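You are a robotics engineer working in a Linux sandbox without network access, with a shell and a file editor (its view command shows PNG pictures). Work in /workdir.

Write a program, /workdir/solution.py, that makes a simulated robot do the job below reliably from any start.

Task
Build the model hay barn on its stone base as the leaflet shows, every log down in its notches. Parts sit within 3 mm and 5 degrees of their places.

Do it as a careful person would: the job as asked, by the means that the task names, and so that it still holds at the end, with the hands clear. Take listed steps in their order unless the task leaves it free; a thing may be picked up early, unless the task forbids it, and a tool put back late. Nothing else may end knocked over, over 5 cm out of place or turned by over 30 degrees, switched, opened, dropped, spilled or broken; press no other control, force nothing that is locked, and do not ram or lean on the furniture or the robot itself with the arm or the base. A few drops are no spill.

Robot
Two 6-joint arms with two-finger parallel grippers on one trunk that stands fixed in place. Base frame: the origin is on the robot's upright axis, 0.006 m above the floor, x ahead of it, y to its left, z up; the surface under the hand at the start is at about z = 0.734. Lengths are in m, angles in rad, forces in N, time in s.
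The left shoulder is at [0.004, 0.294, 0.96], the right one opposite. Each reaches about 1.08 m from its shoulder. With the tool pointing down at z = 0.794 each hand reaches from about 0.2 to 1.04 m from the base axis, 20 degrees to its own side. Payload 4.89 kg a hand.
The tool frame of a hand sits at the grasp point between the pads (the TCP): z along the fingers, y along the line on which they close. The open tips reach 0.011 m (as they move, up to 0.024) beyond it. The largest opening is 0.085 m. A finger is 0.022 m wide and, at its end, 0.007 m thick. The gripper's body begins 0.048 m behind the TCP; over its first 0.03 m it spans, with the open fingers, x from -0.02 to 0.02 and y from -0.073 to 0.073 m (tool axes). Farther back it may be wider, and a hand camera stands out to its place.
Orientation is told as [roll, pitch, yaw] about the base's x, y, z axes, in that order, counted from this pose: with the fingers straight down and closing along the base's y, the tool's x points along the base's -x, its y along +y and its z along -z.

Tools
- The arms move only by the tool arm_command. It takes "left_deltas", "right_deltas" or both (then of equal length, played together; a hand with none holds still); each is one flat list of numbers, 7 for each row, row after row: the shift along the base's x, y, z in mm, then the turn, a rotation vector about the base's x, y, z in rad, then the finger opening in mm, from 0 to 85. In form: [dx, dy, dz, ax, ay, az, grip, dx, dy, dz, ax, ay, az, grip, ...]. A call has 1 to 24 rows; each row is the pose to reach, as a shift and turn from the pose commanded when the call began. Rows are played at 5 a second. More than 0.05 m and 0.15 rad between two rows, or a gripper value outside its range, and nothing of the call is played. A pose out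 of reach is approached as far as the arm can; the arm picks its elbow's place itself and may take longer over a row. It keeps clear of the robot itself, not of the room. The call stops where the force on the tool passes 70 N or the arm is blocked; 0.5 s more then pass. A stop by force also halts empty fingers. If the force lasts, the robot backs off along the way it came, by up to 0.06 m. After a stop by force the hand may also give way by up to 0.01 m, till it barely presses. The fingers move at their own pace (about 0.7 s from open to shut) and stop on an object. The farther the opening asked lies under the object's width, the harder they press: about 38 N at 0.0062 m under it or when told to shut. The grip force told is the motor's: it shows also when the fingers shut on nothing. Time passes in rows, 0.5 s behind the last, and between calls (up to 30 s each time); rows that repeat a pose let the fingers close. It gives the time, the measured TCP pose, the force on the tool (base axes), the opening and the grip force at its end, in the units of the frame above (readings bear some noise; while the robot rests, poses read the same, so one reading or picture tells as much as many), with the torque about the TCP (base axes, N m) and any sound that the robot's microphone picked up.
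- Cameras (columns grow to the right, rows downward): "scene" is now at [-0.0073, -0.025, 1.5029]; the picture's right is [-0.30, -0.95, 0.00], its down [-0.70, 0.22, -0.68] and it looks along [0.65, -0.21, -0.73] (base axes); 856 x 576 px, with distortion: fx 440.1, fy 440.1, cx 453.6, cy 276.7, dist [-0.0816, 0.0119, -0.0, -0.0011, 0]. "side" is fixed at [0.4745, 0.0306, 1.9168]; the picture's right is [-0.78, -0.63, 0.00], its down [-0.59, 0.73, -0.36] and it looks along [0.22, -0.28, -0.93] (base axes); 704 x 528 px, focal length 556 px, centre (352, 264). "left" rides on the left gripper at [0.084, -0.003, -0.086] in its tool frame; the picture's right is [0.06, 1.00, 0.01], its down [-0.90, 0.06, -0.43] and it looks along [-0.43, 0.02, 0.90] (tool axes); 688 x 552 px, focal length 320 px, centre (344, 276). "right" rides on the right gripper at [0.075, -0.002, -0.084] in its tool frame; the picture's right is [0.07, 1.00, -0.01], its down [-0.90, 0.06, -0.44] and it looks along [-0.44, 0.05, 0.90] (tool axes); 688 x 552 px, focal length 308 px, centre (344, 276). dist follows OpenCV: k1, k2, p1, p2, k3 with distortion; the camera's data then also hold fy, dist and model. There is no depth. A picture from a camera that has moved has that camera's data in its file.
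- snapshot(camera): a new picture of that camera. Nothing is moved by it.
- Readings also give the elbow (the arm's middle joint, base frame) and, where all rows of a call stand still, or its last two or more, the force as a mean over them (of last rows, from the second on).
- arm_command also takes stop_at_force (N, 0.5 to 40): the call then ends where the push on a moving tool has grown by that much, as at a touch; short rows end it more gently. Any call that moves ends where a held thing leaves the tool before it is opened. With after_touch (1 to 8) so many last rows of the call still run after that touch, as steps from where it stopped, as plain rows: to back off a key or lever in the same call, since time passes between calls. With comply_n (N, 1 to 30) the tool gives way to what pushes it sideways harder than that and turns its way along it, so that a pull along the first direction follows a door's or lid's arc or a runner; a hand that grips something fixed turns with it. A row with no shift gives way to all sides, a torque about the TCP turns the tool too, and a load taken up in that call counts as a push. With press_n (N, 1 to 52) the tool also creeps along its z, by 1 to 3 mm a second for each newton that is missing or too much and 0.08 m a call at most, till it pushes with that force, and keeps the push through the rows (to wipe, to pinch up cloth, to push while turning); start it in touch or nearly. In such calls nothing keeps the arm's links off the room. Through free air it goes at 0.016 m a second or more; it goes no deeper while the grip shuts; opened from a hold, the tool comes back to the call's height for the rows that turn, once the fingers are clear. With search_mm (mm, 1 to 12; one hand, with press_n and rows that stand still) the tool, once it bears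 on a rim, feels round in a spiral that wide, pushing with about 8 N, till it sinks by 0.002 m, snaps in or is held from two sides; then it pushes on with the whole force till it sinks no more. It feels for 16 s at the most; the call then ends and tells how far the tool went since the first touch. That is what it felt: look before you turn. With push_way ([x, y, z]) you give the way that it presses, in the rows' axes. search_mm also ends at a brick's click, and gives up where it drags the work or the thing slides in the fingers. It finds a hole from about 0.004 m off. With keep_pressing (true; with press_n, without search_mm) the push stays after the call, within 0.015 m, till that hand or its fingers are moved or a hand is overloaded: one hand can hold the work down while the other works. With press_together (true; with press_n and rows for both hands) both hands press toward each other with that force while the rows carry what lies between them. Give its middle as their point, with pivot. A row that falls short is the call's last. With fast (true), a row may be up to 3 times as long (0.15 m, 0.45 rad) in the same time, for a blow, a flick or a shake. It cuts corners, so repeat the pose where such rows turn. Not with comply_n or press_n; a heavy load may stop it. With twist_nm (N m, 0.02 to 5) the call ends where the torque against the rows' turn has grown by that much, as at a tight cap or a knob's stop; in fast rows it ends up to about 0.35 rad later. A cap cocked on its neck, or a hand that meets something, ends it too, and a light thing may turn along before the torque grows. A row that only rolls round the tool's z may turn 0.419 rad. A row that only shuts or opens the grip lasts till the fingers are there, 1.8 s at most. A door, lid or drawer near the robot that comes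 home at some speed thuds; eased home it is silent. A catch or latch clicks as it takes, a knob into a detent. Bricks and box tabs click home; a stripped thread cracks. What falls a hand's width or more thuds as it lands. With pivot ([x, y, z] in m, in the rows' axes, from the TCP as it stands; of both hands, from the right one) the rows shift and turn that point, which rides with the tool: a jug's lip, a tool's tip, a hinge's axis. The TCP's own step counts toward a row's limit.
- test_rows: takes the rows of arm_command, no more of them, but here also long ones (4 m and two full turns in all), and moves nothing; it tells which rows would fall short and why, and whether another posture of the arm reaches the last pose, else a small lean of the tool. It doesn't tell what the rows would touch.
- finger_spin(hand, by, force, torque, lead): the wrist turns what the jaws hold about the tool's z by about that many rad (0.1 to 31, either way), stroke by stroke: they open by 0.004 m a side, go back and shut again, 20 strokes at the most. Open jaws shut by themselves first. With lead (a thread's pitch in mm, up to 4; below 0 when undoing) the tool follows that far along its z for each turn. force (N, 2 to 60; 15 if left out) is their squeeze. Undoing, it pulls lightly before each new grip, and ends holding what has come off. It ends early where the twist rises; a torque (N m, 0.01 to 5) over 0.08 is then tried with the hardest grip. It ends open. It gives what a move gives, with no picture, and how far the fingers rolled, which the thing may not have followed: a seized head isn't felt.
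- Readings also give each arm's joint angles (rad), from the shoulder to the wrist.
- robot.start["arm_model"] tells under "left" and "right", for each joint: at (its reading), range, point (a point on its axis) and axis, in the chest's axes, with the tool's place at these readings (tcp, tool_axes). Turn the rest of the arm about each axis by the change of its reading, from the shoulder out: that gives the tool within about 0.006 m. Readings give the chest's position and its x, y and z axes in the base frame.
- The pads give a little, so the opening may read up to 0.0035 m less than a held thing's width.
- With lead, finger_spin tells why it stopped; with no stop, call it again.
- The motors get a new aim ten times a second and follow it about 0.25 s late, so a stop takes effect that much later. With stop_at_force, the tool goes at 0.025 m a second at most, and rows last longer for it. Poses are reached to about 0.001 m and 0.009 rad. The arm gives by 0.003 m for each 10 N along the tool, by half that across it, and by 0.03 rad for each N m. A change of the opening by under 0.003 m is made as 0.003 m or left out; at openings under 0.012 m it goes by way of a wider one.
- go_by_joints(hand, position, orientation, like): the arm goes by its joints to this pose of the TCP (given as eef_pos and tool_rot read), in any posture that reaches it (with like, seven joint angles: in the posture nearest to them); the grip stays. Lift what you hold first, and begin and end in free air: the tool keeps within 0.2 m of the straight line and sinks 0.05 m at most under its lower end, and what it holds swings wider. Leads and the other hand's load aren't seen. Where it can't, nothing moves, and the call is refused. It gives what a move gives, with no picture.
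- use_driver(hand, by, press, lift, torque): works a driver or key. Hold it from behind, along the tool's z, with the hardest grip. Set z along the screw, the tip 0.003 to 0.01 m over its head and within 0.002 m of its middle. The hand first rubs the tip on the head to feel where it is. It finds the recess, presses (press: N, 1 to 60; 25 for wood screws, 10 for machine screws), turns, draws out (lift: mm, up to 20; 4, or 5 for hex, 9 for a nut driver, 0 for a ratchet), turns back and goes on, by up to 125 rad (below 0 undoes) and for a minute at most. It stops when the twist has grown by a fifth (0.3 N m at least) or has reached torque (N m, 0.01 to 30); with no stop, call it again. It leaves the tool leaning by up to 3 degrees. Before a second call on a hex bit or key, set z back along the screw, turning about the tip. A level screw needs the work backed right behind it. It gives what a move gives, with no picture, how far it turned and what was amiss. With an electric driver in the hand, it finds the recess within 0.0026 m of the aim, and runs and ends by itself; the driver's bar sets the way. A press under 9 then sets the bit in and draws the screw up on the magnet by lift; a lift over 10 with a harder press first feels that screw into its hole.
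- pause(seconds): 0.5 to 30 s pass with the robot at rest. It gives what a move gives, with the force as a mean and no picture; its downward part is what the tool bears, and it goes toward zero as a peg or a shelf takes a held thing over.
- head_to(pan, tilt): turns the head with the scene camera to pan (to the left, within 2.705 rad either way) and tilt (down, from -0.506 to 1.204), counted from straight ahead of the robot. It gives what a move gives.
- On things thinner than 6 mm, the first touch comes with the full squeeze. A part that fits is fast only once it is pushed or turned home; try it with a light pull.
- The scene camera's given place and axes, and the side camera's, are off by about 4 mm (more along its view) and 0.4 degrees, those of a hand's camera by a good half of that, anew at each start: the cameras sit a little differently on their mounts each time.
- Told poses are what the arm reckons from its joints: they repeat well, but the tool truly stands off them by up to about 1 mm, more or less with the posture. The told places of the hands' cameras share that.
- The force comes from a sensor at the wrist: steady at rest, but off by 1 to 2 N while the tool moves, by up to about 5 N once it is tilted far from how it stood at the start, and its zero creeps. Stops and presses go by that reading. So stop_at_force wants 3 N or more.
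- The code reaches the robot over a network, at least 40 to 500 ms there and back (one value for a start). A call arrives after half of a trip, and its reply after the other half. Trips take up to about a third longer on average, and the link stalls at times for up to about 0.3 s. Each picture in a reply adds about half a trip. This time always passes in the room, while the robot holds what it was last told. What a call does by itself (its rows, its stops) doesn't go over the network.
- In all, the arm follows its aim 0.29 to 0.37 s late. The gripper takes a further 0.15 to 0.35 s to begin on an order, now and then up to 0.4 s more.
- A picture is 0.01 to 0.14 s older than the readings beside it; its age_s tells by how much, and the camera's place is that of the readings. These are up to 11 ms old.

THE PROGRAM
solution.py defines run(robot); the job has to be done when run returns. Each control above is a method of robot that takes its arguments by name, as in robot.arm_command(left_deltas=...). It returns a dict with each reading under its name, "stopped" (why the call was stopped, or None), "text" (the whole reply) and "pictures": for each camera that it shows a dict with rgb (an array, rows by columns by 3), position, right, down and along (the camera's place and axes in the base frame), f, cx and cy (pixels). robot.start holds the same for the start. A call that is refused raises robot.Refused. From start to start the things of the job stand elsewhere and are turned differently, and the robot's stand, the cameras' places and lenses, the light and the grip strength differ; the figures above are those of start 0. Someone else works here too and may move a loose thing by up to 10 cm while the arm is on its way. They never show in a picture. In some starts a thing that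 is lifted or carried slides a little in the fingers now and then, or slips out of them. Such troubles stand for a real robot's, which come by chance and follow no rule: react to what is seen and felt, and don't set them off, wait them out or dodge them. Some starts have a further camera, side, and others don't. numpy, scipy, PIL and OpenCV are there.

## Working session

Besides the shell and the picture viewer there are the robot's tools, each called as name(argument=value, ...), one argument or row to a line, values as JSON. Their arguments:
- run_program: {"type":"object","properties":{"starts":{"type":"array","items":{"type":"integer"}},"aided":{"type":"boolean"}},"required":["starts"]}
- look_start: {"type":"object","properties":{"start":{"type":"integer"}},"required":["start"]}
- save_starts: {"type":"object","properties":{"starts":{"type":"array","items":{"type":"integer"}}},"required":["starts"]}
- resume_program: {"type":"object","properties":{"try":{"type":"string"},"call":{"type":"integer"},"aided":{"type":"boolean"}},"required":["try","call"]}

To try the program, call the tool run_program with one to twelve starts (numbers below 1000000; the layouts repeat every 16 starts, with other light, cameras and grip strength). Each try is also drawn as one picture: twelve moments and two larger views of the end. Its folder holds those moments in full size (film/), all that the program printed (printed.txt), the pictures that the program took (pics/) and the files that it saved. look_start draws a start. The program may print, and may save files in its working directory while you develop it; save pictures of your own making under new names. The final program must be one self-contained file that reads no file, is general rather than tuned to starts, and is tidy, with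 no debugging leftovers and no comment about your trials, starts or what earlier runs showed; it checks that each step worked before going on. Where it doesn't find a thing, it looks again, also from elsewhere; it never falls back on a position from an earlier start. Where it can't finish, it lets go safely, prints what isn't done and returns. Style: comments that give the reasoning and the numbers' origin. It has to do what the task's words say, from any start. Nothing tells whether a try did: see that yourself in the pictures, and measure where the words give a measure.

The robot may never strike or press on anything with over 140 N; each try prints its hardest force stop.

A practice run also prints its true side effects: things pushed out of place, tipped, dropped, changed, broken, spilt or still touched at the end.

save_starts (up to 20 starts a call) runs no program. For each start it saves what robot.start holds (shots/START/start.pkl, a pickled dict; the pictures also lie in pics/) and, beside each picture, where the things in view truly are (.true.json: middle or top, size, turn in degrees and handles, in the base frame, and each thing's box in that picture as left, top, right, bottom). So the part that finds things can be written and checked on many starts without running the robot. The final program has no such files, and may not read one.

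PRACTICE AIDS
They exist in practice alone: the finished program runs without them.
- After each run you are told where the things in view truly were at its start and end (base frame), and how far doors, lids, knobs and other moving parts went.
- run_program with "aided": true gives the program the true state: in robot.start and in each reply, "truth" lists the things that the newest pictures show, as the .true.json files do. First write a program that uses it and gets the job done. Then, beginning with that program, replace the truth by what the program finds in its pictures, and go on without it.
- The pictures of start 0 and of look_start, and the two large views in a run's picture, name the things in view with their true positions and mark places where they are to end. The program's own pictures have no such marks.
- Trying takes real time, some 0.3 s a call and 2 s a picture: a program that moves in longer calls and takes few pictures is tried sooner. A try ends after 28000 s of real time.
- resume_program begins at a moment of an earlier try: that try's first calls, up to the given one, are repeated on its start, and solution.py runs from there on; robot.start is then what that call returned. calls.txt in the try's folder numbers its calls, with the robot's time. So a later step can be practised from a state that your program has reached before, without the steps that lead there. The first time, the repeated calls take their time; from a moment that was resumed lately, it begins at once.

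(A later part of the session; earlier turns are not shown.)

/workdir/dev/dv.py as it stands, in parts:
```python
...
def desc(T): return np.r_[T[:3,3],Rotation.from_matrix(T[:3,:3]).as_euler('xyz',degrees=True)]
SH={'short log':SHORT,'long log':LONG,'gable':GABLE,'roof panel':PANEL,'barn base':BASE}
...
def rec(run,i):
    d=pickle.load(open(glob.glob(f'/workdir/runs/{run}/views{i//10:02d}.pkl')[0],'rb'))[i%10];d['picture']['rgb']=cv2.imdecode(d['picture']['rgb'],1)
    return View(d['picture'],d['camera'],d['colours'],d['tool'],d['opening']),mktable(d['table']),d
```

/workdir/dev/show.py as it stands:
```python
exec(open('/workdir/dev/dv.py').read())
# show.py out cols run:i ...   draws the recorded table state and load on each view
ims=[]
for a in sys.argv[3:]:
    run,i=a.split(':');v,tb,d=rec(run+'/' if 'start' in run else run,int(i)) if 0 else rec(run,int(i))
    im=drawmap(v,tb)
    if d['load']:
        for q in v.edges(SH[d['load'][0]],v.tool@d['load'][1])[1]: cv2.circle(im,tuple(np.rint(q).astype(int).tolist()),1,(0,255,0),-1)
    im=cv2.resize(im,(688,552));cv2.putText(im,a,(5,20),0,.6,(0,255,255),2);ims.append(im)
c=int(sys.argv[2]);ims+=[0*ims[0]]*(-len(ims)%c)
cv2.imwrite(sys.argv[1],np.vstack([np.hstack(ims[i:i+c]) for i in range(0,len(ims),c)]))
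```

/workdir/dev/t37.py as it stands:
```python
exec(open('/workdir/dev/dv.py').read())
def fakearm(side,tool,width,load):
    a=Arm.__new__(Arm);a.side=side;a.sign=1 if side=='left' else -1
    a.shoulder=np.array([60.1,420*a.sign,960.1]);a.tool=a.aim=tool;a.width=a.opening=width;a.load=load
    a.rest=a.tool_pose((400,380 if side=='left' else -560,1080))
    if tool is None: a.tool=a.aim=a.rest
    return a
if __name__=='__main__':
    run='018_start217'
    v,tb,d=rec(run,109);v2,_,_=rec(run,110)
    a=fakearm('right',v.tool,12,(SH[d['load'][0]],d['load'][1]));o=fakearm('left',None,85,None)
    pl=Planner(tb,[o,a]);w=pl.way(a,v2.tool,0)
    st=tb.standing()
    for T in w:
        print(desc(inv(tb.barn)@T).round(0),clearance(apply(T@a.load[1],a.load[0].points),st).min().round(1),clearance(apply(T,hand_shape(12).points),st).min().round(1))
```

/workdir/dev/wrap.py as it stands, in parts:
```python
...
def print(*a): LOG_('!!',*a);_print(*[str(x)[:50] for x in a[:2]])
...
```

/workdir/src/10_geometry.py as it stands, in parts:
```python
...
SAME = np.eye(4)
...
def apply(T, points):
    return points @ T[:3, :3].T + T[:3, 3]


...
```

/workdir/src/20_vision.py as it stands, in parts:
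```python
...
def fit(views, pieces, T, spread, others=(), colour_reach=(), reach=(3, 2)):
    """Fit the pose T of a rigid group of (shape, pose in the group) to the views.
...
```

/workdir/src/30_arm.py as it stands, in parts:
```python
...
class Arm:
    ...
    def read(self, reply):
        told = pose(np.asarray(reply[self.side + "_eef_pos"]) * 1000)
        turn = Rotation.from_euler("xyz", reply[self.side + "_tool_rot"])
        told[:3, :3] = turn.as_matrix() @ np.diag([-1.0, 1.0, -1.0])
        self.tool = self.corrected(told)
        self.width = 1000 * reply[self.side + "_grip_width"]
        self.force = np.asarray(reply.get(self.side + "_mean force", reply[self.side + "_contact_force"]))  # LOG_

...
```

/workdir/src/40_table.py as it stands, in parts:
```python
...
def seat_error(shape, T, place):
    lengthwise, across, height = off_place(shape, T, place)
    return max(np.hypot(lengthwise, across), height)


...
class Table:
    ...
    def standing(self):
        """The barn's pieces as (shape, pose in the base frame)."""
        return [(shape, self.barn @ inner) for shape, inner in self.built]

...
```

View /workdir/v/a.png

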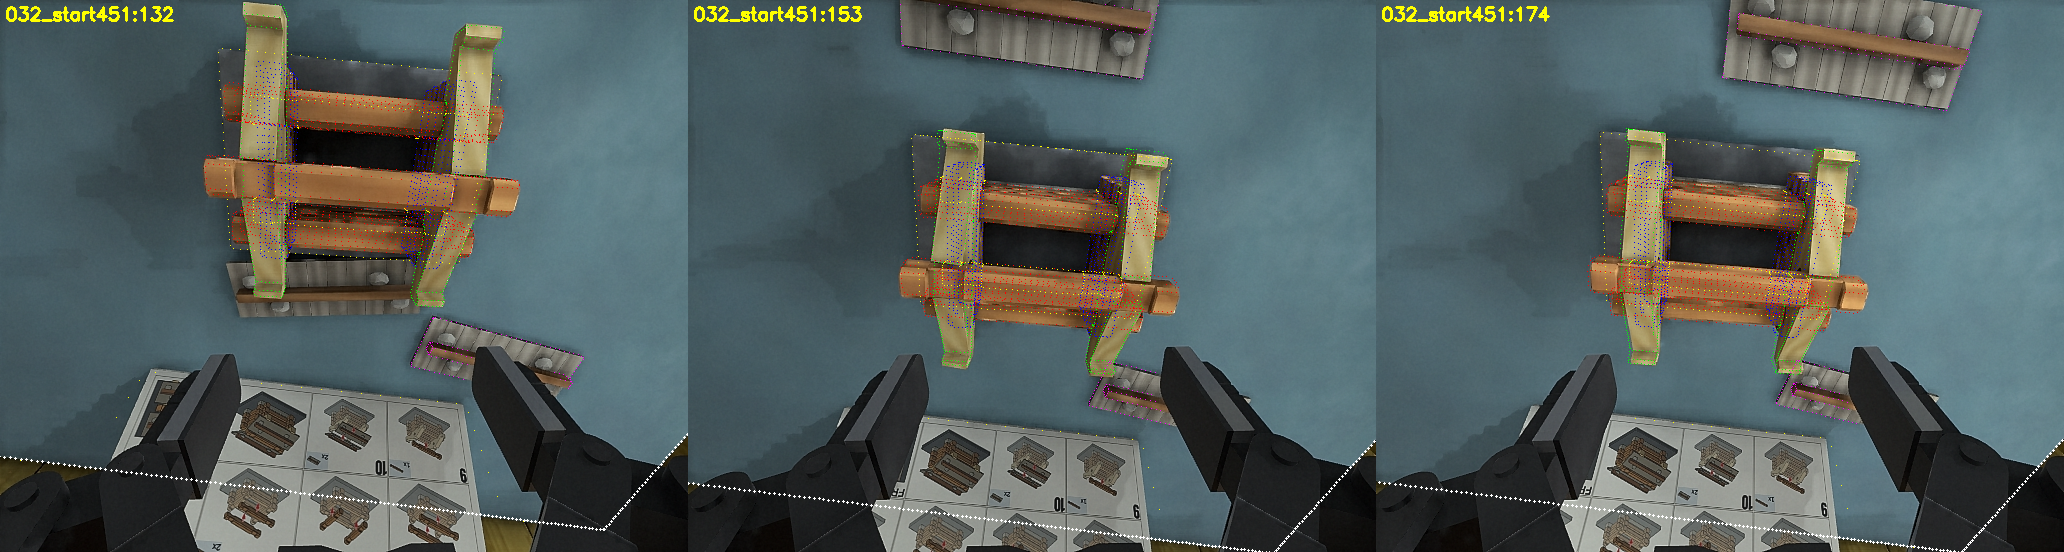

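```bash
cd /workdir; cat src/50_plan.py; cat src/30_arm.py
```

```text
# --------------------------------------------------------------------------
# Planning: which hand takes which part how, and along which way
# --------------------------------------------------------------------------

HOVER = 60.0   # lifted by this much, a part or a fingertip passes over a gable on the table
OVER_SEAT = 25.0
LOOKOUT = 260.0   # from this height a hand's camera has a part and its surroundings in view


def hold_of(shape, face, offset):
    """How deep the fingertips may go (as y and z on the part) and how wide the part is between
    them.  They come from `face`, counted in quarter turns from the part's top, and end a few
    mm short of what the part may be lying on."""
    if shape is PANEL:
        return [((0, BOARD_TOP + 2.5), POLE_WIDTH), ((22 * face, BOARD_TOP / 2), BOARD_TOP),
                ((0, 4), PANEL_WIDTH)][abs(face)]
    height = gable_height(offset) if shape is GABLE else LOG
    return [((0, max(3.5, height - 28)), LOG), (((3.5 - LOG / 2) * face, height / 2), height),
            ((0, min(height - 6, 26)), LOG)][abs(face)]


class Grasp:
    """A way to hold a part: `offset` along it, the tool pitched along it (the
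    camera's side up if above 0), or rolled across it to reach farther."""

    def __init__(self, shape, face, offset, pitch, roll):
        tip, self.width = hold_of(shape, face, offset)
        self.face = face
        # 5 mm to spare on each side still lets a finger into the 20 mm between neighbours.
        self.opening = min(round(self.width * (1 + abs(roll) / 2) + 10), 85)
        self.cost = abs(offset) / 25 + abs(pitch) / (15 * DEG) + abs(roll) / (2.5 * DEG)
        # The pads bear 8 mm from their tips, and are 22 mm wide.
        pad = pose((offset, *tip), -X * face * np.pi / 2) @ pose(Z * (8 * np.cos(pitch) + 11 * abs(np.sin(pitch))))
        tool = turned(Y, np.pi + pitch) @ pose(Z * (8 - tip_reach(self.width)))
        # Rolled, the lower finger needs room.
        self.tool = pad @ pose(Z * (self.opening / 2 + 5) * abs(np.sin(roll)), X * roll) @ tool
        self.params = face, offset, round(pitch / DEG), round(roll / DEG)  # LOG_


@lru_cache(maxsize=None)
def grasps(shape, faces=(0,), rolls=(0,)):
    """The grasps of a part, the plainest first."""
    def offsets(face):
        # They keep off the notches and the panel's stones.  A gable that lies flat has only the two
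        # horns beside its top notch to bear on.  A panel is held with an end in the camera's view.
        if shape is GABLE and face % 2:
            return -12, 12
        if shape is PANEL:
            return -14, -28
        half = {SHORT: (9, 18, 60), LONG: (20, 40, 84), GABLE: (18, 36, 60)}[shape]
        return 0, *half, *np.negative(half)

    return sorted((Grasp(shape, face, offset, pitch * DEG, roll * DEG)
                   for face in faces for offset in offsets(face)
                   for pitch in range(-32, 49, 8) for roll in rolls), key=lambda grasp: grasp.cost)


def backed_off(T, distance):
    """A tool pose drawn back between the open fingers, as steeply upward as that allows."""
    return pose(distance * unit(Z - T[2, 1] * T[:3, 1])) @ T


def too_close(a, A, b, B, margin):
    if norm(apply(A, a.middle) - apply(B, b.middle)) > a.radius + b.radius + margin:
        return False
    relative = inv(B) @ A
    for one, other, T in ((a, b, relative), (b, a, inv(relative))):
        points = apply(T, one.points)
        points = points[((points > other.low - margin) & (points < other.high + margin)).all(1)]
        if len(points) and other.distance(points).min() < margin:
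            return True
    return False


class Move:
    """One carry: an arm takes `part`, seen as being at pose `start`, and lets it go at pose `end`
    on the barn's `seat`.  Without a seat it is set down on the table, the right way up."""

    def __init__(self, arm, grasp, part, start, end=None, seat=None):
        self.arm, self.grasp, self.part, self.start, self.end, self.seat = arm, grasp, part, start, end, seat

    def cost(self):
        strains = [self.arm.strain(T @ self.grasp.tool) for T in (self.start, self.end)]
        return (norm((self.end - self.start)[:3, 3]) / 250
                + sum(roll ** 2 / 8 + max(stretch - 780, 0) / 40 for stretch, roll in strains))


class Slide:
    """For a part that can't be gripped where it lies: the shut fingertips
    press on its top at pose `tool` and draw it over the table by `shift`."""

    def __init__(self, arm, part, tool, shift):
        self.arm, self.part, self.tool, self.shift = arm, part, tool, shift


class Planner:
    def __init__(self, table, arms):
        self.table, self.arms = table, arms
        self.failed = []   # tool poses at which a grasp didn't work
        self.taken = []    # (shape, pose) pairs for which there turned out to be no room

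    def other(self, arm):
        return self.arms[arm is self.arms[0]]

    def obstacles(self, but=None):
        table = self.table
        return [*table.standing()[::-1], (table.backdrop, table.top), *table.lying(but)]

    def is_clear(self, arm, T, opening, obstacles, margin, load=None):
        """Whether the hand at T, its load and the wrist keep off the table and the obstacles."""
        bodies = [(hand_shape(round(opening)), T)] + ([(load[0], T @ load[1])] if load else [])
        if any(apply(P, shape.corners)[:, 2].min() < self.table.height + margin for shape, P in bodies):
            return False
        forearm, corner, outward = arm.wrist(T[:3, 3], T[:3, 2])
        links = np.array([0.8 * forearm + 0.2 * arm.shoulder, forearm, (forearm + corner) / 2,
                          corner - 25 * outward, corner + 50 * outward])
        room = 60 + margin   # the wrist's housings are 100 to 120 mm thick
        return links[:, 2].min() > self.table.height + room and not any(
            shape.distance(apply(inv(P), links)).min() < room
            or any(too_close(*body, shape, P, margin) for body in bodies) for shape, P in obstacles)

    def can_stand(self, arm, T, opening, obstacles, approach=HOVER):
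        """Whether the hand can come down to T with its fingers open."""
        poses = [T, backed_off(T, approach / 3), backed_off(T, approach)]
        return (T[2, 2] < -0.5 and arm.reaches(T) and arm.reaches(poses[-1])
                and not any(norm((T - failed) * (40, 40, 40, 1)) < 6 for failed in self.failed)
                and all(self.is_clear(arm, P, opening, obstacles, 1.5) for P in poses))

    def is_covered(self, part):
        return any(too_close(part.shape, raised(part.T, lift), *other, -2.5)
                   for lift in (12, 28, 44, 60) for other in self.table.standing() + self.table.lying(part))

    def seatings(self, shape):
        """The ways (cost, arm, grasp, the part's pose, seat) to put such a part on the barn now."""
        wanted, seats = self.table.next_step()
        barn, obstacles, found = self.table.barn, self.obstacles(), []
        # A panel has 3.8 mm of room between the hooks and the ridge log, and comes down clear of both.
        # On the roof's far side it may be out of reach at its slope.  It is then held flatter
        # and let go with its upper edge on the gables; it tips the last bit by itself.
        edge = pose(-Y * PANEL_WIDTH / 2)
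        tilts = [(flatter / 4, pose(-1.4 * Y) @ edge @ turned(X, flatter * DEG) @ inv(edge))
                 for flatter in (0, 7, 14, 21)] if shape is PANEL else [(0, SAME)]
        ways = sorted(((grasp.cost + cost, grasp, tilt) for grasp in grasps(shape) for cost, tilt in tilts),
                      key=lambda way: way[0])
        for cost, grasp, tilt in ways if shape is wanted else ():
            # A much more awkward way is worse than setting the part down to take it anew.
            if found and cost > found[0][0] + 2.2:
                break
            found += [(cost, arm, grasp, T, seat) for arm in self.arms for seat in seats
                      for T in alike(shape, barn @ seat @ tilt)[:2]
                      if self.can_stand(arm, T @ grasp.tool, grasp.opening, obstacles, OVER_SEAT)]
        return found

    def next_move(self):
        """What to carry or slide next, or None if nothing can be done."""
        table = self.table
        shape = table.next_step()[0]
        free = [part for part in table.loose if not self.is_covered(part)]
        wanted = [part for part in table.loose if part.shape is shape]
        # What has fallen on or against the barn must go first.  If no wanted
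        # part can be taken, it may help to clear away one of its neighbours.
        on_barn = [part for part in free if table.is_askew(part)
                   and any(too_close(part.shape, part.T, *piece, 6) for piece in table.standing())]
        beside = [part for part in free if any(part is not other and too_close(
            part.shape, part.T, other.shape, other.T, 22) for other in wanted)]
        for parts in (on_barn, [part for part in wanted if part in free], beside):
            move = parts and (self.straight_to_seat([part for part in parts if part.shape is shape])
                              or self.to_table(parts, (0,)) or self.to_table(parts, (1, -1, 2))
                              or self.slide(parts))
            if move:
                return move
        return None

    def straight_to_seat(self, parts):
        if not parts:
            return None
        # These parts are no obstacle to their own seating.
        loose, self.table.loose = self.table.loose, [p for p in self.table.loose if [p] != parts]
        seatings, self.table.loose = self.seatings(parts[0].shape), loose
        moves = [(cost, Move(arm, grasp, part, start, end, seat)) for cost, arm, grasp, end, seat in seatings
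                 for part in parts for start in alike(part.shape, part.T)[:2]]
        return next((move for _, move in sorted(moves, key=lambda entry: entry[0] + entry[1].cost())
                     if self.can_take(move)), None)

    def can_take(self, move):
        return self.can_stand(move.arm, move.start @ move.grasp.tool, move.grasp.opening, self.obstacles(move.part))

    def to_table(self, parts, faces):
        """Any way to take one of these parts by one of these faces."""
        # A panel's pole is too low for a rolled hand to get a hold on it.
        moves = [Move(arm, grasp, part, start) for part in parts
                 for grasp in grasps(part.shape, faces, (0,) if part.shape is PANEL else (0, -10, 10, -18, 18))
                 for arm in sorted(self.arms, key=lambda arm: norm(arm.shoulder - part.middle))
                 for start in alike(part.shape, part.T)[:2]]
        for move in sorted(moves, key=lambda move: move.grasp.cost):
            load = move.part.shape, inv(move.grasp.tool)
            if self.can_take(move) and (not move.grasp.face or self.meeting(move.arm, load, move.grasp.opening)):
                return move
        return None

    def slide(self, parts):
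        """The shortest slide that brings one of these parts into the open and within easy reach."""
        table = self.table
        for distance, part in itertools.product(range(40, 420, 30), parts):
            shape, obstacles = part.shape, self.obstacles(part)
            for angle in np.arange(0, 360, 15) * DEG:
                shift = distance * (level(part.T) @ turned(Z, angle))[:3, 0]
                end = pose(shift) @ part.T
                # Pushed sideways at its top, a gable or a log falls over.
                if ((shape is PANEL or abs(np.sin(angle)) < 0.6)
                        and table.on_top(apply(end, shape.corners), 30).all()
                        and any(arm.reaches(arm.tool_pose(part.middle + shift + Z * HOVER), 20) for arm in self.arms)
                        and not any(too_close(shape, end, *other, 22) for other in obstacles)
                        and not any(too_close(shape, pose(gone * unit(shift)) @ part.T, *other, min(gone / 8 - 5, 6))
                                    for gone in range(20, distance, 20) for other in obstacles)
                        and (found := self.pressing(part, shift))):
                    return found
        return None

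    def pressing(self, part, shift):
        """A slide of this part by this shift, with the tool as upright as it can be; or None."""
        obstacles, lengthwise = self.obstacles(part), unit(shift) @ part.T[:3, 0]
        # Drawn lengthwise, a part also follows a finger on its leading end.
        offsets = [0, 0.75 * part.shape.half_length * np.sign(lengthwise)][:2 if abs(lengthwise) > 0.8 else 1]
        for offset, lean, arm, roll in itertools.product(
                offsets, np.arange(0, 51, 10) * DEG, self.arms, (0, 2.8, -2.8, 1.4, -1.4)):
            # The tips creep ahead on the part as they draw it, so they begin a little behind.
            plumb = part.middle + offset * part.T[:3, 0] - 2.5 * unit(shift) + np.outer(np.arange(60, -20, -0.5), Z)
            top = plumb[(clearance(plumb, [(part.shape, part.T)]) < 0.3).argmax()]
            outward = unit((top - arm.shoulder) * (1, 1, 0))
            T = arm.tool_pose(top, np.sin(lean) * outward - np.cos(lean) * Z, roll)
            # It is the lowest edge of the tips that bears.
            T = T @ pose((*((11, 7) * (3 * T[2, :2] / max(np.sin(lean), 0.1)).clip(-1, 1)), -tip_reach(0)))
            if all(self.can_stand(arm, pose(t * shift) @ T, 0, obstacles) for t in (0, 1, 0.5, 0.25, 0.75)):
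                return Slide(arm, part, T, shift)
        return None

    def free_spot(self, arm, face):
        """A pose on the table for the part in this hand, with `face` up; if
        possible one from which it can be taken straight to its seat."""
        table, (shape, held), obstacles = self.table, arm.load, self.obstacles() + self.taken
        now = arm.aim @ held
        resting = turned(Z, np.arctan2(now[1, 0], now[0, 0])) @ turned(X, face * np.pi / 2)
        resting = raised(resting, -apply(resting, shape.corners)[:, 2].min())
        places = table.cells[::16, ::16].reshape(-1, 3)
        detour = norm(places - now[:3, 3], axis=1) + 0.5 * norm(places - table.barn[:3, 3], axis=1)
        takers = list(dict.fromkeys(way[1:3] for way in self.seatings(shape) if not face))[:2]
        for choosy in (bool(takers), False):
            for place, turn in itertools.product(places[np.argsort(detour)], sorted(range(-150, 181, 30), key=abs)):
                T = pose(place, Z * turn * DEG) @ resting
                if not (arm.reaches(T @ inv(held), 15) and table.on_top(apply(T, shape.corners), 45).all()):
                    continue
                handy = [(taker, P @ grasp.tool, grasp.opening) for taker, grasp in takers
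                         for P in alike(shape, T)[:2] if taker.reaches(P @ grasp.tool, 25)]
                if ((handy or not choosy) and not any(too_close(shape, T, *other, 25) for other in obstacles)
                        and self.can_stand(arm, raised(T, 2) @ inv(held), arm.width + 14, obstacles)
                        and (not choosy or any(self.can_stand(*way, obstacles) for way in handy))):
< truncated lines 260-274 >
...sp in grasps(shape) for P in alike(shape))
        fitting = ((grasp, taking) for grasp, taking in pairs if -0.7 < giving[:3, 2] @ taking[:3, 2] < 0.3
                   and not any(too_close(hand_shape(opening), giving @ pose(-Z * a),
                                         hand_shape(grasp.opening), taking @ pose(-Z * b), 6)
                               for a, b in ((0, 0), (0, 25), (25, 0))))
        for grasp, taking in itertools.islice(fitting, 4):
            up, left = -unit(giving[:3, 2] + taking[:3, 2]), giver.sign * unit(taking[:3, 2] - giving[:3, 2])
            between = pose(shape.middle)
            between[:3, :3] = np.column_stack([np.cross(left, up), left, up])
            for place, turn in itertools.product(places, (0, -25, 25)):
                T = pose(place, Z * turn * DEG) @ inv(between)
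                if (giver.reaches(T @ giving, 40) and taker.reaches(T @ taking, 40)
                        and self.is_clear(giver, T @ giving, opening, obstacles, 20, load)
                        and self.is_clear(taker, T @ taking, grasp.opening, obstacles, 20)):
                    return grasp, taking, T
        return None

    def lookout(self, point):
        """An arm, and a pose for it, well clear of everything, from which to look at a point.
        It is the nearer arm, unless one has a load: that one looks, from as low as will do."""
        arm = min(self.arms, key=lambda arm: (not arm.load, norm(arm.shoulder - point)))
        for back in range(20, 400, 20):
            T = arm.viewpoint(np.array([*point[:2], self.table.height]), 170 if arm.load else LOOKOUT, back)
            if self.is_clear(arm, T, 85, self.obstacles(), 30 if arm.load else 60, arm.load):
                break
        return arm, T

    def way(self, arm, goal, opening):
        """Tool poses from where the hand is to the goal, or None."""
        opening, step = max(opening, arm.width), 30 if arm.load else 40
        first, last = (self.out_from_under(arm, T, opening) for T in (arm.aim, goal))
        corners = self.crossing(arm, first, last, opening, step)
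        if corners is None:
            return None
        # The arm cuts corners unless their rows are repeated.
        leaving = [] if first is arm.aim else arm.line(arm.aim, first, 10) + [first] * 2
        entering = [goal] if last is goal else [last] * 2 + arm.line(last, goal, 10)
        return leaving + [T for A, B in zip(corners, corners[1:]) if norm(A - B) > 0.01
                          for T in arm.line(A, B, 1.2 * step)] + entering

    def out_from_under(self, arm, T, opening):
        """T, or else the nearest pose beside it, if the hand and its load can rise from there past the eaves."""
        def open_above(P):
            return all(self.is_clear(arm, arm.drawn_in(raised(P, lift)), opening, self.table.standing(), 8, arm.load)
                       for lift in range(12, 110, 12))

        if not open_above(T):
            for distance, side in itertools.product(range(10, 100, 10), (Y, -Y, X, -X)):
                out = pose(self.table.barn[:3, :3] @ side * distance) @ T
                if arm.reaches(out) and open_above(out) and all(
                        self.is_clear(arm, P, opening, self.obstacles(), 0, arm.load) for P in arm.line(T, out, 8)):
                    return out
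        return T

    def crossing(self, arm, first, last, opening, step):
        """The corners of a way between two poses, or None: a straight line, lifted or drawn toward
        the robot where something is in the way.  A load is carried low, so that it can't fall far."""
        other, ends = self.other(arm), (first, last)
        obstacles = [*self.obstacles(), (hand_shape(round(other.width)), other.aim), *other.carried()]
        if arm.load:
            ends = [raised(T, min(first[2, 3], last[2, 3]) - T[2, 3]) for T in ends]
        line = [ends[0], *arm.line(*ends, step)[:-1], ends[1]]
        detours = sorted(itertools.product((0, 30, 60, 110), range(0, 330, 15)), key=lambda d: 3 * d[0] + d[1])

        def corner(i, back, up):
            back *= 0 < i < len(line) - 1
            return arm.drawn_in(pose(Z * up - back * self.table.top[:3, 0]) @ line[i])

        def margin(T):
            # Near its two ends a way can't keep farther off than they are.
            return min(12, *(0.3 * norm((T - end)[:2] * (70, 70, 70, 1)) for end in ends))

        @lru_cache(maxsize=None)
        def passes(i, before, after):
            return all(margin(T) < 1 or self.is_clear(arm, T, opening, obstacles, margin(T), arm.load)
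                       for T in arm.line(corner(i, *before), corner(i + 1, *after), 14))

        index, needed = np.arange(len(line)), np.zeros((len(line), 2))
        needed[[0, -1], 1] = (first - ends[0])[2, 3], (last - ends[1])[2, 3]
        # The arm cuts corners, so a detour begins a step early and is ramped.
        # The ramp is checked in its turn, since it may lead up into the eaves.
        ramp = step * np.maximum(abs(index[:, None] - index) - 1, 0)[..., None]
        while True:
            aside = [tuple(detour) for detour in (needed - ramp).max(1)]
            blocked = [i for i in index[:-1] if not passes(i, *aside[i:i + 2])]
            if not blocked:
                return [first, *(corner(i, *aside[i]) for i in index), last]
            for i in blocked:
                least = np.max(aside[i:i + 2], 0)
                detour = next((d for d in [tuple(least), *detours] if (d >= least).all() and passes(i, d, d)), None)
                if detour is None:
                    return None
                needed[i:i + 2] = np.maximum(needed[i:i + 2], detour)


# --------------------------------------------------------------------------
# One arm: its reach, its moves and its camera
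# --------------------------------------------------------------------------

# Link lengths as robot.start["arm_model"] tells them.
WRIST_OFFSET, WRIST_LINK, HAND_LENGTH = 134.0, 100.0, 242.0
MAX_STRETCH = 806.0   # shoulder to forearm's end; 817 would be the singular, straight elbow
MAX_ROLL = 2.85       # the last joint ends at 3.05


class Arm:
    def __init__(self, robot, side):
        self.robot, self.side = robot, side
        self.sign = 1 if side == "left" else -1
        start = robot.start
        self.shoulder = 1000 * np.add(start["chest position"], start["arm_model"][side]["point"][0])
        # Where the tool truly is, from its told place: a shift in the base's axes, and one in its own.
        self.offset, self.runout = np.zeros(3), np.zeros(3)
        self.read(start)
        self.aim, self.opening = self.tool, min(self.width, 85.0)
        self.mount = self.told_mount = inv(self.tool) @ camera_pose(self.snapshot())
        self.colours = None
        # Here the hand is out of the other's way and leaves the head a view of the table.
        self.rest = self.tool_pose((400, 380 if side == "left" else -560, 1080))
        self.load = None   # (shape, its pose in the tool frame)

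    def read(self, reply):
        told = pose(np.asarray(reply[self.side + "_eef_pos"]) * 1000)
        turn = Rotation.from_euler("xyz", reply[self.side + "_tool_rot"])
        told[:3, :3] = turn.as_matrix() @ np.diag([-1.0, 1.0, -1.0])
        self.tool = self.corrected(told)
        self.width = 1000 * reply[self.side + "_grip_width"]
        self.force = np.asarray(reply.get(self.side + "_mean force", reply[self.side + "_contact_force"]))  # LOG_

    def corrected(self, told):
        return pose(self.offset) @ told @ pose(self.runout)

    def carried(self):
        """The load, if any, in a list of (shape, pose in the base frame)."""
        return [(self.load[0], self.tool @ self.load[1])] if self.load else []

    def wrist(self, place, pointing):
        """For a TCP place and tool axis: the forearm's end, the corner of the
        wrist, and the direction from that corner to the tool's axis."""
        centre = place - HAND_LENGTH * pointing
        dx, dy, _ = centre - self.shoulder
        heading = np.arctan2(dy, dx) + self.sign * np.arcsin(min(WRIST_OFFSET / np.hypot(dx, dy), 1))
        left = np.array([-np.sin(heading), np.cos(heading), 0])
        outward = unit(np.cross(pointing, left))
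        corner = centre - WRIST_LINK * outward
        return corner + self.sign * WRIST_OFFSET * left, corner, outward

    def strain(self, T):
        """How far a tool pose stretches the arm, and the last joint's angle
        there, which is 0 with the camera on the shoulder's side."""
        forearm, _, outward = self.wrist(T[:3, 3], T[:3, 2])
        return norm(forearm - self.shoulder), np.arctan2(outward @ T[:3, 1], -outward @ T[:3, 0])

    def reaches(self, T, spare=0.0):
        stretch, roll = self.strain(T)
        return stretch < MAX_STRETCH - spare and abs(roll) < MAX_ROLL

    def tool_pose(self, place, pointing=-Z, roll=0.0):
        T = pose(place)
        x = -self.wrist(T[:3, 3], pointing)[2]
        T[:3, :3] = np.column_stack([x, np.cross(pointing, x), pointing])
        return T @ turned(Z, roll)

    def drawn_in(self, T):
        """T, or a pose nearer to the shoulder if T is out of reach."""
        inward = unit((self.shoulder - T[:3, 3]) * (1, 1, 0))
        while self.strain(T)[0] > MAX_STRETCH:
            T = self.tool_pose(T[:3, 3] + 5 * inward, T[:3, 2], self.strain(T)[1])
        return T

    def viewpoint(self, point, height, back):
        """A tool pose `height` over a point and `back` toward the shoulder, which has
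        the point in the part of the picture that the fingers leave free."""
        T = self.tool_pose(point + Z * height + back * unit((self.shoulder - point) * (1, 1, 0)))
        for _ in range(8):
            T = self.drawn_in(T)
            # That part lies round a ray that leans from the tool's z a little toward the fingers.
            ray = unit(point - (T @ self.mount)[:3, 3])
            T = self.tool_pose(T[:3, 3], unit(T[:3, 2] + 0.5 * (ray - unit(T[:3, 2] - 0.27 * T[:3, 0]))))
        return self.drawn_in(T)

    def line(self, A, B, step=40.0):
        """Tool poses from A to B.  The last joint's angle is blended as such,
        so that the hand turns the way round which that joint can go."""
        roll_a, roll_b = self.strain(A)[1], self.strain(B)[1]
        n = max(1, int(np.ceil(norm(B[:3, 3] - A[:3, 3]) / step)))
        while True:
            poses = []
            for t in np.arange(1, n + 1) / n:
                mix = (1 - t) * A + t * B
                poses.append(self.tool_pose(mix[:3, 3], unit(mix[:3, 2]), (1 - t) * roll_a + t * roll_b))
            turn = max(norm(turn_between(a, b)) for a, b in zip([A] + poses, poses))
            if turn < 0.14:   # a row may turn by 0.15
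                return poses
            n = int(n * turn / 0.14) + 1

    def play(self, poses, opening=None, **options):
        """Go through the poses, one to a row.  Returns whether the arm got to the end."""
        self.opening = self.opening if opening is None else opening
        for first in range(0, len(poses), 24):
            chunk = poses[first:first + 24]
            rows = [[*apply(T - self.aim, -self.runout), *turn_between(self.aim, T), self.opening] for T in chunk]
            reply = self.robot.arm_command(**{self.side + "_deltas": np.ravel(rows).tolist()}, **options)
            self.reply = reply  # LOG_
            self.read(reply)
            self.aim = chunk[-1]
            if reply["stopped"]:
                self.aim = min(chunk, key=lambda T: norm(T - self.tool))
                self.settle()
                return False
        return True

    def settle(self):
        """Rows count from the pose last commanded, which the robot changes by itself at a stop
        or in a press.  With no load on the arm, that pose lies this near to the measured one."""
        shift = (self.aim - self.tool)[:3, 3].clip(-0.6, 0.6)
        self.aim = pose(turn=turn_between(self.tool, self.aim).clip(-0.005, 0.005)) @ self.tool
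        self.aim[:3, 3] = self.tool[:3, 3] + shift

    def follow(self, poses, opening=None, **options):
        """Like play, for a move that ends in free air; the repeated row lets the arm, which lags, come to rest."""
        arrived = self.play([*poses, poses[-1]], opening, **options)
        LOG_("      gap", desc(inv(self.aim) @ self.tool)) if arrived else 0
        self.settle()
        return arrived and norm(self.tool - poses[-1]) < 12

    def move(self, T, step=40.0, opening=None, **options):
        return self.follow(self.line(self.aim, T, step), opening, **options)

    def grip(self, opening):
        self.play([self.aim] * 3, opening)

    def snapshot(self):
        return self.robot.snapshot(camera=self.side)["pictures"][self.side]

    def look(self, table):
        picture = self.snapshot()
        self.tool = self.corrected(camera_pose(picture) @ inv(self.told_mount))
        where = dict(picture=picture, camera=self.tool @ self.mount, tool=self.tool, opening=self.width)
        self.colours = self.colours or View(**where).colours(table.cells)
        return View(colours=self.colours, **where)

    def calibrate_on_fingers(self):
        """The camera sits some mm off its told place.  The open fingers are a target
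        whose place is known exactly: where they seem to be gives that error."""
        picture = self.snapshot()
        view, pads = View(picture, self.told_mount), [(pad_edges(self.width), SAME)]
        seen = best_of(view, pads, SAME, grid((8, 1), (8, 1), (8, 1)))
        seen, support = fit([view], pads, seen, (3, 3, 3, 0.003, 0.003, 0.003), reach=(3, 2, 2))
        if support > 0.8:
            self.mount = inv(seen) @ self.told_mount
        return support > 0.8

    def calibrate_on_base(self, matches, base):
        """The fingers are too near to tell a turn of the camera from a shift.  Pictures of the base
        from two heights, with the hand rolled between them, agree only if that is right too.
        Returns the base's pose as this arm then sees it, and how far the hand is off its roll axis."""
        def error(x):
            return pose((*x[6:8], 0), (*x[8:], 0))

        def misses(x):
            T, back = nudged(base, x), inv(error(x))
            return np.concatenate([m.misses(m.view.tool @ back @ inv(m.view.tool) @ T) for m in matches])

        x, spread = np.zeros(10), (3, 3, 3, 1e-5, 1e-5, 0.01, 0.5, 0.5, 0.005, 0.005)
        for cutoff in (30, 4, 1.6):
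            x = solve(misses, np.concatenate([m.weight for m in matches]), spread, cutoff, x)
        LOG_("calibrated", self.side, len(matches), x[:3], x[6:8], (x[8:] / DEG * 10), np.median(abs(misses(x))).round(2))
        self.mount = pose(turn=(*x[8:], 0)) @ self.mount
        return nudged(base, x), error(x)[:3, 3]

    def correct(self, offset, runout):
        self.offset, self.runout = offset, runout
        self.aim, self.tool = self.corrected(self.aim), self.corrected(self.tool)
```

```bash
cd /workdir; cat > dev/t47.py <<'E'
exec(open('/workdir/dev/dv.py').read())
run=sys.argv[1]
for first in map(int,sys.argv[2:]):
    R=[rec(run,i) for i in range(first,first+5)]
    views=[r[0] for r in R];tb=R[0][1]
    st=tb.standing()
    B,s=fit(views,tb.built[:1],tb.barn,(3,3,1,.002,.002,.02),st[1:],reach=(5,3,2))
    print(first,'base',desc(B),round(s,2))
    st=[(sh,B@T) for sh,T in tb.built]
    for i in range(len(st)-7,len(st)):
        sh,T0=st[i];o=st[:i]+st[i+1:]
        T,s=fit(views,[(sh,SAME)],T0,(3,3,3,.03,.03,.03),o,reach=(6,3,2))
        m=apply(inv(B)@T,sh.middle)-apply(tb.built[i][1],sh.middle)
        print('  ',i,sh.name,tb.built[i][1][:2,3].round(),m,desc(inv(T0)@T)[3:],round(s,2),round(seat_error(sh,T,T0),1))
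E
OMP_NUM_THREADS=1 python dev/t47.py 032_start451 132 153 174
```

```text
132 base [ 696.33 -102.71  731.33    0.     -0.07   98.23] 0.81
   9 short log [-66.   0.] [-0.3  -0.99  0.39] [ 0.88  0.67 -0.12] 0.6 1.2
   10 short log [66.  0.] [-0.08 -0.11 -0.19] [3.8  0.08 0.31] 0.88 0.9
   11 long log [ 0. 44.] [-1.6  -0.37  0.83] [ 0.27 -0.11  0.37] 0.9 1.9
   12 long log [ -0. -44.] [-0.83 -0.61  0.58] [0.19 0.15 0.4 ] 0.9 1.4
   13 gable [66.  0.] [-1.06  0.12  0.87] [0.   0.09 0.42] 0.95 1.6
   14 gable [-66.   0.] [-0.89 -0.4   1.08] [-0.19 -0.21 -0.06] 0.94 1.4
   15 long log [0. 0.] [-0.67 -0.59  1.15] [-0.16  0.4   0.27] 0.87 1.6
153 base [ 696.48 -102.6   731.4    -0.05   -0.02   98.17] 0.82
   9 short log [-66.   0.] [2.16 1.65 5.23] [-1.51 -0.11 -1.64] 0.58 5.5
   10 short log [66.  0.] [ 0.7  -2.09  0.25] [ 2.39 -0.38 -0.68] 0.73 2.7
   11 long log [ 0. 44.] [ 1.42 -0.79  0.82] [-0.32 -0.16 -1.56] 0.91 3.1
   12 long log [ -0. -44.] [ 0.27 -0.92 -0.35] [ 0.25  0.09 -1.3 ] 0.75 2.5
   13 gable [66.  0.] [ 0.33 -2.68  1.24] [-0.08  0.07 -1.  ] 0.92 3.2
   14 gable [-66.   0.] [1.64 1.54 4.86] [ 7.05 -0.12 -1.59] 0.94 6.1
   15 long log [0. 0.] [ 0.9  -0.78  3.86] [ 0.17  2.47 -1.54] 0.88 6.8
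174 base [ 696.51 -102.81  731.67   -0.03   -0.08   98.09] 0.79
   9 short log [-66.   0.] [ 0.24 -1.07  3.88] [-4.91  0.14 -0.41] 0.79 4.7
   10 short log [66.  0.] [ 0.88 -1.91 -0.03] [ 0.99 -0.81 -0.28] 0.83 2.4
   11 long log [ 0. 44.] [ 1.42 -0.89  0.51] [-5.01 -0.29  1.28] 0.51 3.5
   12 long log [ -0. -44.] [ 0.52 -2.33 -0.4 ] [-0.23  0.19  0.12] 0.83 2.6
   13 gable [66.  0.] [ 0.96 -2.83  0.86] [ 0.05 -0.05 -0.43] 0.92 3.3
   14 gable [-66.   0.] [ 1.59 -2.38  0.85] [-0.27 -0.08 -0.47] 0.92 3.3
   15 long log [0. 0.] [ 1.92 -1.85  0.55] [-8.21  0.62 -0.29] 0.58 3.9
```

```bash
cd /workdir; cat > dev/t48.py <<'E'
exec(open('/workdir/dev/dv.py').read())
run=sys.argv[1]
for k in map(int,sys.argv[2:]):
    v,tb,d=rec(run,k)
    st=tb.standing();ld=[(SH[d['load'][0]],v.tool@d['load'][1])] if d['load'] else []
    print(k,'tool in barn',desc(inv(tb.barn)@v.tool),[desc(inv(tb.barn)@T) for _,T in ld])
    for i in range(len(st)-3,len(st)):
        sh,T0=st[i];o=st[:i]+st[i+1:]+ld
        T,s=fit([v],[(sh,SAME)],T0,(3,3,.3,.003,.003,.03),o,reach=(8,4,2))
        m=apply(inv(tb.barn)@T,sh.middle)-apply(tb.built[i][1],sh.middle)
        print('  ',i,sh.name,tb.built[i][1][:2,3].round(),m,desc(inv(T0)@T)[3:],round(s,2),round(seat_error(sh,T,T0),1))
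E
OMP_NUM_THREADS=1 python dev/t48.py 032_start451 136 137 138 139 140; python dev/show.py v/a.png 3 032_start451:137 032_start451:138 032_start451:139; awk '/view 136 /,/view 141 /' runs/032_start451/log.txt | cut -c1-300
```

```text
136 tool in barn [-52.29 -54.5  259.35 178.85   0.41  96.35] []
   13 gable [66.  0.] [-0.89  0.42  0.28] [0.01 0.   0.66] 0.93 1.7
   14 gable [-66.   0.] [-0.71 -0.53  0.23] [ 0.01 -0.05  0.11] 0.97 1.0
   15 long log [0. 0.] [-0.32 -0.54  0.04] [-0.05 -0.02  0.54] 0.86 1.2
137 tool in barn [  -3.24 -146.6    98.49 -169.67   -1.29    6.24] []
   13 gable [66.  0.] [-1.26  0.68  0.07] [-0.02  0.06  0.66] 0.87 2.2
   14 gable [-66.   0.] [-1.25  0.46  0.02] [-0. -0. -0.] 1.0 1.3
   15 long log [0. 0.] [0. 0. 0.] [0. 0. 0.] 0.0 0.0
138 tool in barn [  -4.14 -134.98  100.46 -169.66   -1.31    5.73] [array([ -17.92, -130.42,   67.68,  -10.34,    1.31, -174.27])]
   13 gable [66.  0.] [-1.31  0.82  0.13] [-0.02  0.12  0.69] 0.92 2.3
   14 gable [-66.   0.] [-1.63  0.14 -0.08] [-0.06  0.01  0.04] 0.96 1.7
   15 long log [0. 0.] [0. 0. 0.] [0. 0. 0.] 0.0 0.0
139 tool in barn [-14.24 -70.54 172.45 157.86   0.   179.89] [array([  0.33, -58.21, 141.92,  21.96,   0.01,  -0.06])]
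   13 gable [66.  0.] [-0.01 -2.92 -0.03] [-0.02 -0.04 -1.01] 1.0 3.3
   14 gable [-66.   0.] [ 0.25 -0.47 -0.38] [ 0.01 -0.2  -0.97] 0.6 1.5
   15 long log [0. 0.] [0.9  1.6  0.12] [-0.    0.07 -1.87] 0.63 4.0
140 tool in barn [ -13.87  -66.8   156.    158.46   -0.98 -179.97] [array([  0.25, -54.72, 125.34,  21.66,   0.59,  -0.07])]
   13 gable [66.  0.] [ 0.39 -2.51 -0.03] [-0.03 -0.06 -0.98] 0.88 3.1
   14 gable [-66.   0.] [ 1.03 -0.51 -0.04] [ 0.    0.05 -0.23] 0.26 1.4
   15 long log [0. 0.] [0.99 1.66 0.04] [ 0.   -0.03  2.27] 0.41 4.5
      [view 136 right]
  stray 8144 0.41 [('roof panel', array([ 829.1, -103.1,  738.1,   -9. ,    1.4,  -75.9]), np.float64(0.79))]
studied [764.6 -95.4 881.8] 2 16 []
roof panel right (0, -14, 0, 0) [ 829. -103.] seat 834.2
      gap [ 0.1  0.1  0.5 -0.1 -0.2 -0.1]
      [view 137 right]
 pick True True [-0.  -1.1  0.6  0.1 -0.4 -0.3] [0.91]
      gap [ 0.5  0.1 -0.2  0.   0.3  0. ]
      gap [ 0.5  0.3 -0.1  0.   0.3  0. ]
  gripped 849.9 11.9 [ 0.1 -2.   1.2]
      gap [0.2 0.6 0.  0.1 0.4 0.1]
      [view 138 right]
  held [ 0.5 -0.1  0.1 -0.2  0.   0. ] 0.96 11.9
      gap [-0.7  0.1 -0.5  0.  -0.3  0. ]
      [view 139 right]
  held [ 0.1  0.1  0.2  0.3 -0.4  0. ] 0.98 11.9
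  base [ 0.1 -0.2 -0.  -0.1] 0.88 False lean [ 0.9 -2.6  0.  -0.3] 0.71
  down [ 0.  -0.5  7.8 -0.3  0.5  0. ] [ 0.7 -2.1  1.5]
      [view 140 right]
  held [-0.1 -0.1 -0.3 -0.3  0.4  0.1] 0.95 11.9
      gap [-0.8  0.1  0.3 -0.   0.2  0.1]
      [view 141 right]
```

View /workdir/v/a.png

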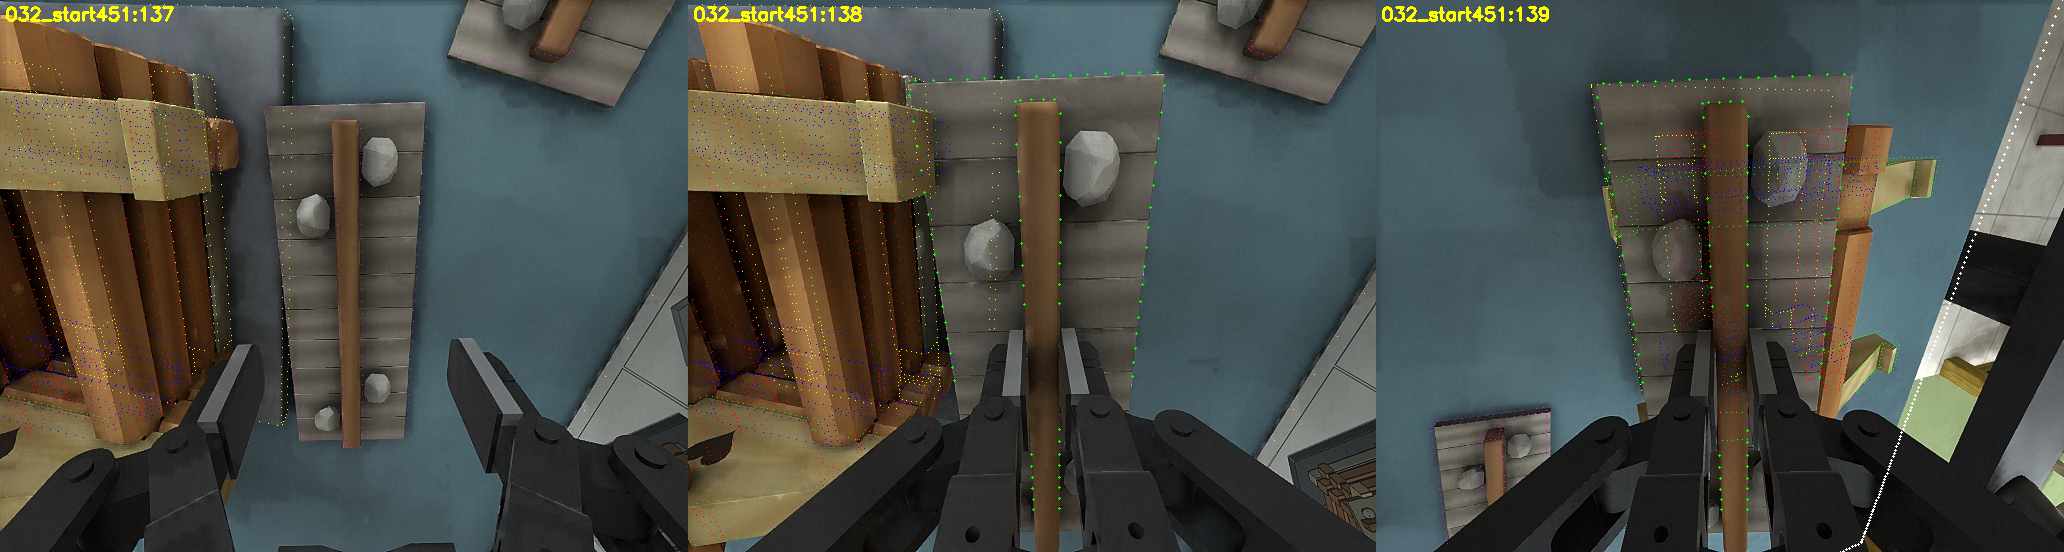

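```bash
cd /workdir; cat dev/t43.py; cat dev/t44.py; sed -n 1,3p runs/032_start451/calls.txt; awk '$2>845 && $2<885' runs/032_start451/calls.txt
```

```text
__name__='x';exec(open('/workdir/dev/t37.py').read())
# dense clearance of replanned ways
def recs(run):
    for f in sorted(glob.glob(f'/workdir/runs/{run}/views*.pkl')):
        for d in pickle.load(open(f,'rb')): d['picture']=None; yield d
def gap(bodies,things):
    g=99
    for s,P in bodies:
        for o,Q in things:
            if norm(apply(P,s.middle)-apply(Q,o.middle))>s.radius+o.radius+15: continue
            for one,oth,T in ((s,o,inv(Q)@P),(o,s,inv(P)@Q)):
                p=apply(T,one.points);p=p[((p>oth.low-15)&(p<oth.high+15)).all(1)]
                if len(p): g=min(g,oth.distance(p).min())
    return g
n=0;tt=0;outs=0
for run in sys.argv[1:]:
    R=[d for d in recs(run)]
    for i,(d,e) in enumerate(zip(R,R[1:])):
        if d['side']=='head' or d['side']!=e['side'] or not d['table'] or bool(d['load'])!=bool(e['load']) or norm(d['tool']-e['tool'])<66: continue
        tb=mktable(e['table'] if not d['load'] else d['table']);load=d['load'] and (SH[d['load'][0]],d['load'][1])
        if d['tool'][2,3]>tb.height+240 and e['tool'][2,3]>tb.height+240: continue
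        a=fakearm(d['side'],d['tool'],d['opening'],load);o=fakearm('left' if d['side']=='right' else 'right',None,85,None)
        pl=Planner(tb,[o,a]);t=time.time();w=pl.way(a,e['tool'],0 if load else e['opening']);tt+=time.time()-t;n+=1
        if w is None: print(run,i,'NO WAY');continue
        op=max(d['opening'],e['opening'])
        moved=[pl.out_from_under(a,T,op) is not T for T in (a.aim,e['tool'])];outs+=any(moved)
        w=[a.aim]+w;dense=[a.aim]+[T for A,B in zip(w,w[1:]) if norm(A-B)>.01 for T in a.line(A,B,6)]
        ob=pl.obstacles()
        g=np.array([gap([(hand_shape(round(op)),T)]+([(load[0],T@load[1])] if load else []),ob) for T in dense])
        if g.min()<min(7,g[0]-.5,g[-1]-.5) or any(moved): print(run,i,load and load[0].name,moved,'ends',g[[0,-1]].round(1),'min',g.min().round(1),'at',g.argmin(),len(g),flush=True)
print(n,tt/n,outs)
import sys
args=sys.argv[1:];sys.argv=sys.argv[:1]
exec(open('/workdir/dev/t43.py').read().split('n=0;tt')[0])
for arg in args:
    run,i=arg.split(':');i=int(i);_,tb,d=rec(run,i);_,_,e=rec(run,i+1)
    load=d['load'] and (SH[d['load'][0]],d['load'][1])
    a=fakearm(d['side'],d['tool'],d['opening'],load);o=fakearm('left' if d['side']=='right' else 'right',None,85,None)
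    pl=Planner(tb,[o,a]);w=[a.aim]+pl.way(a,e['tool'],0 if load else e['opening']);op=max(d['opening'],e['opening']);ob=pl.obstacles()
    print(arg,len(tb.built))
    G=lambda T:gap([(hand_shape(round(op)),T)]+([(load[0],T@load[1])] if load else []),ob)
    for A,B in zip(w,w[1:]):
        print(desc(inv(tb.barn)@A).round(0),round(G(A),1),round(min(G(T) for T in a.line(A,B,4)),1))
1 0.1 s snapshot
2 0.2 s snapshot
3 0.4 s snapshot
432 848.0 s arm_command
433 849.9 s arm_command
434 851.6 s arm_command
435 851.7 s snapshot
436 857.7 s arm_command
437 858.8 s arm_command
438 858.9 s snapshot
439 861.8 s arm_command
440 861.9 s snapshot
441 863.4 s arm_command
442 863.5 s snapshot
443 867.0 s arm_command
444 867.1 s snapshot
445 868.7 s arm_command
446 868.7 s snapshot
447 872.0 s arm_command
448 872.0 s snapshot
449 873.6 s arm_command
450 873.7 s snapshot
451 877.0 s arm_command
452 877.1 s snapshot
453 878.6 s arm_command
454 878.7 s snapshot
455 881.0 s arm_command
456 881.1 s snapshot
457 882.7 s arm_command
```

```bash
cd /workdir; OMP_NUM_THREADS=1 python dev/t44.py 032_start451:138
```

```text
032_start451:138 16
[  -4. -135.  100. -170.   -1.    6.] 5.7 -3.0
[  -4. -135.  130. -170.   -1.    6.] -3.0 -2.4
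[  -4. -135.  160. -170.   -1.    6.] 21.1 20.3
[  -5. -132.  160. -169.   -3.   14.] 20.3 20.1
[  -5. -129.  160. -169.   -4.   21.] 20.1 22.9
[  -6. -126.  175. -170.   -6.   29.] 36.8 36.1
[  -6. -123.  175. -170.   -8.   37.] 36.1 35.2
[  -6. -120.  175. -171.   -9.   45.] 35.2 34.9
[  -7. -117.  175. -172.  -11.   53.] 34.9 33.8
[  -7. -114.  175. -173.  -12.   61.] 33.8 32.5
[  -8. -112.  175. -175.  -14.   69.] 32.5 32.1
[  -8. -109.  175. -177.  -15.   77.] 32.1 30.9
[  -9. -106.  175. -179.  -16.   85.] 30.9 29.7
[  -9. -103.  175.  179.  -16.   93.] 29.7 29.2
[ -10. -100.  175.  177.  -16.  101.] 29.2 28.1
[-10. -97. 175. 174. -16. 110.] 28.1 27.6
[-11. -94. 175. 172. -16. 118.] 27.6 26.5
[-11. -91. 175. 169. -15. 126.] 26.5 25.8
[-11. -88. 175. 167. -14. 134.] 25.8 24.8
[-12. -85. 175. 165. -12. 142.] 24.8 23.8
[-12. -82. 175. 163. -10. 150.] 23.8 22.7
[-13. -79. 175. 161.  -8. 158.] 22.7 21.6
[-13. -76. 175. 160.  -6. 165.] 21.6 20.4
[-14. -73. 175. 159.  -3. 173.] 20.4 16.3
[-14. -71. 172. 158.   0. 180.] 16.3 16.3
```

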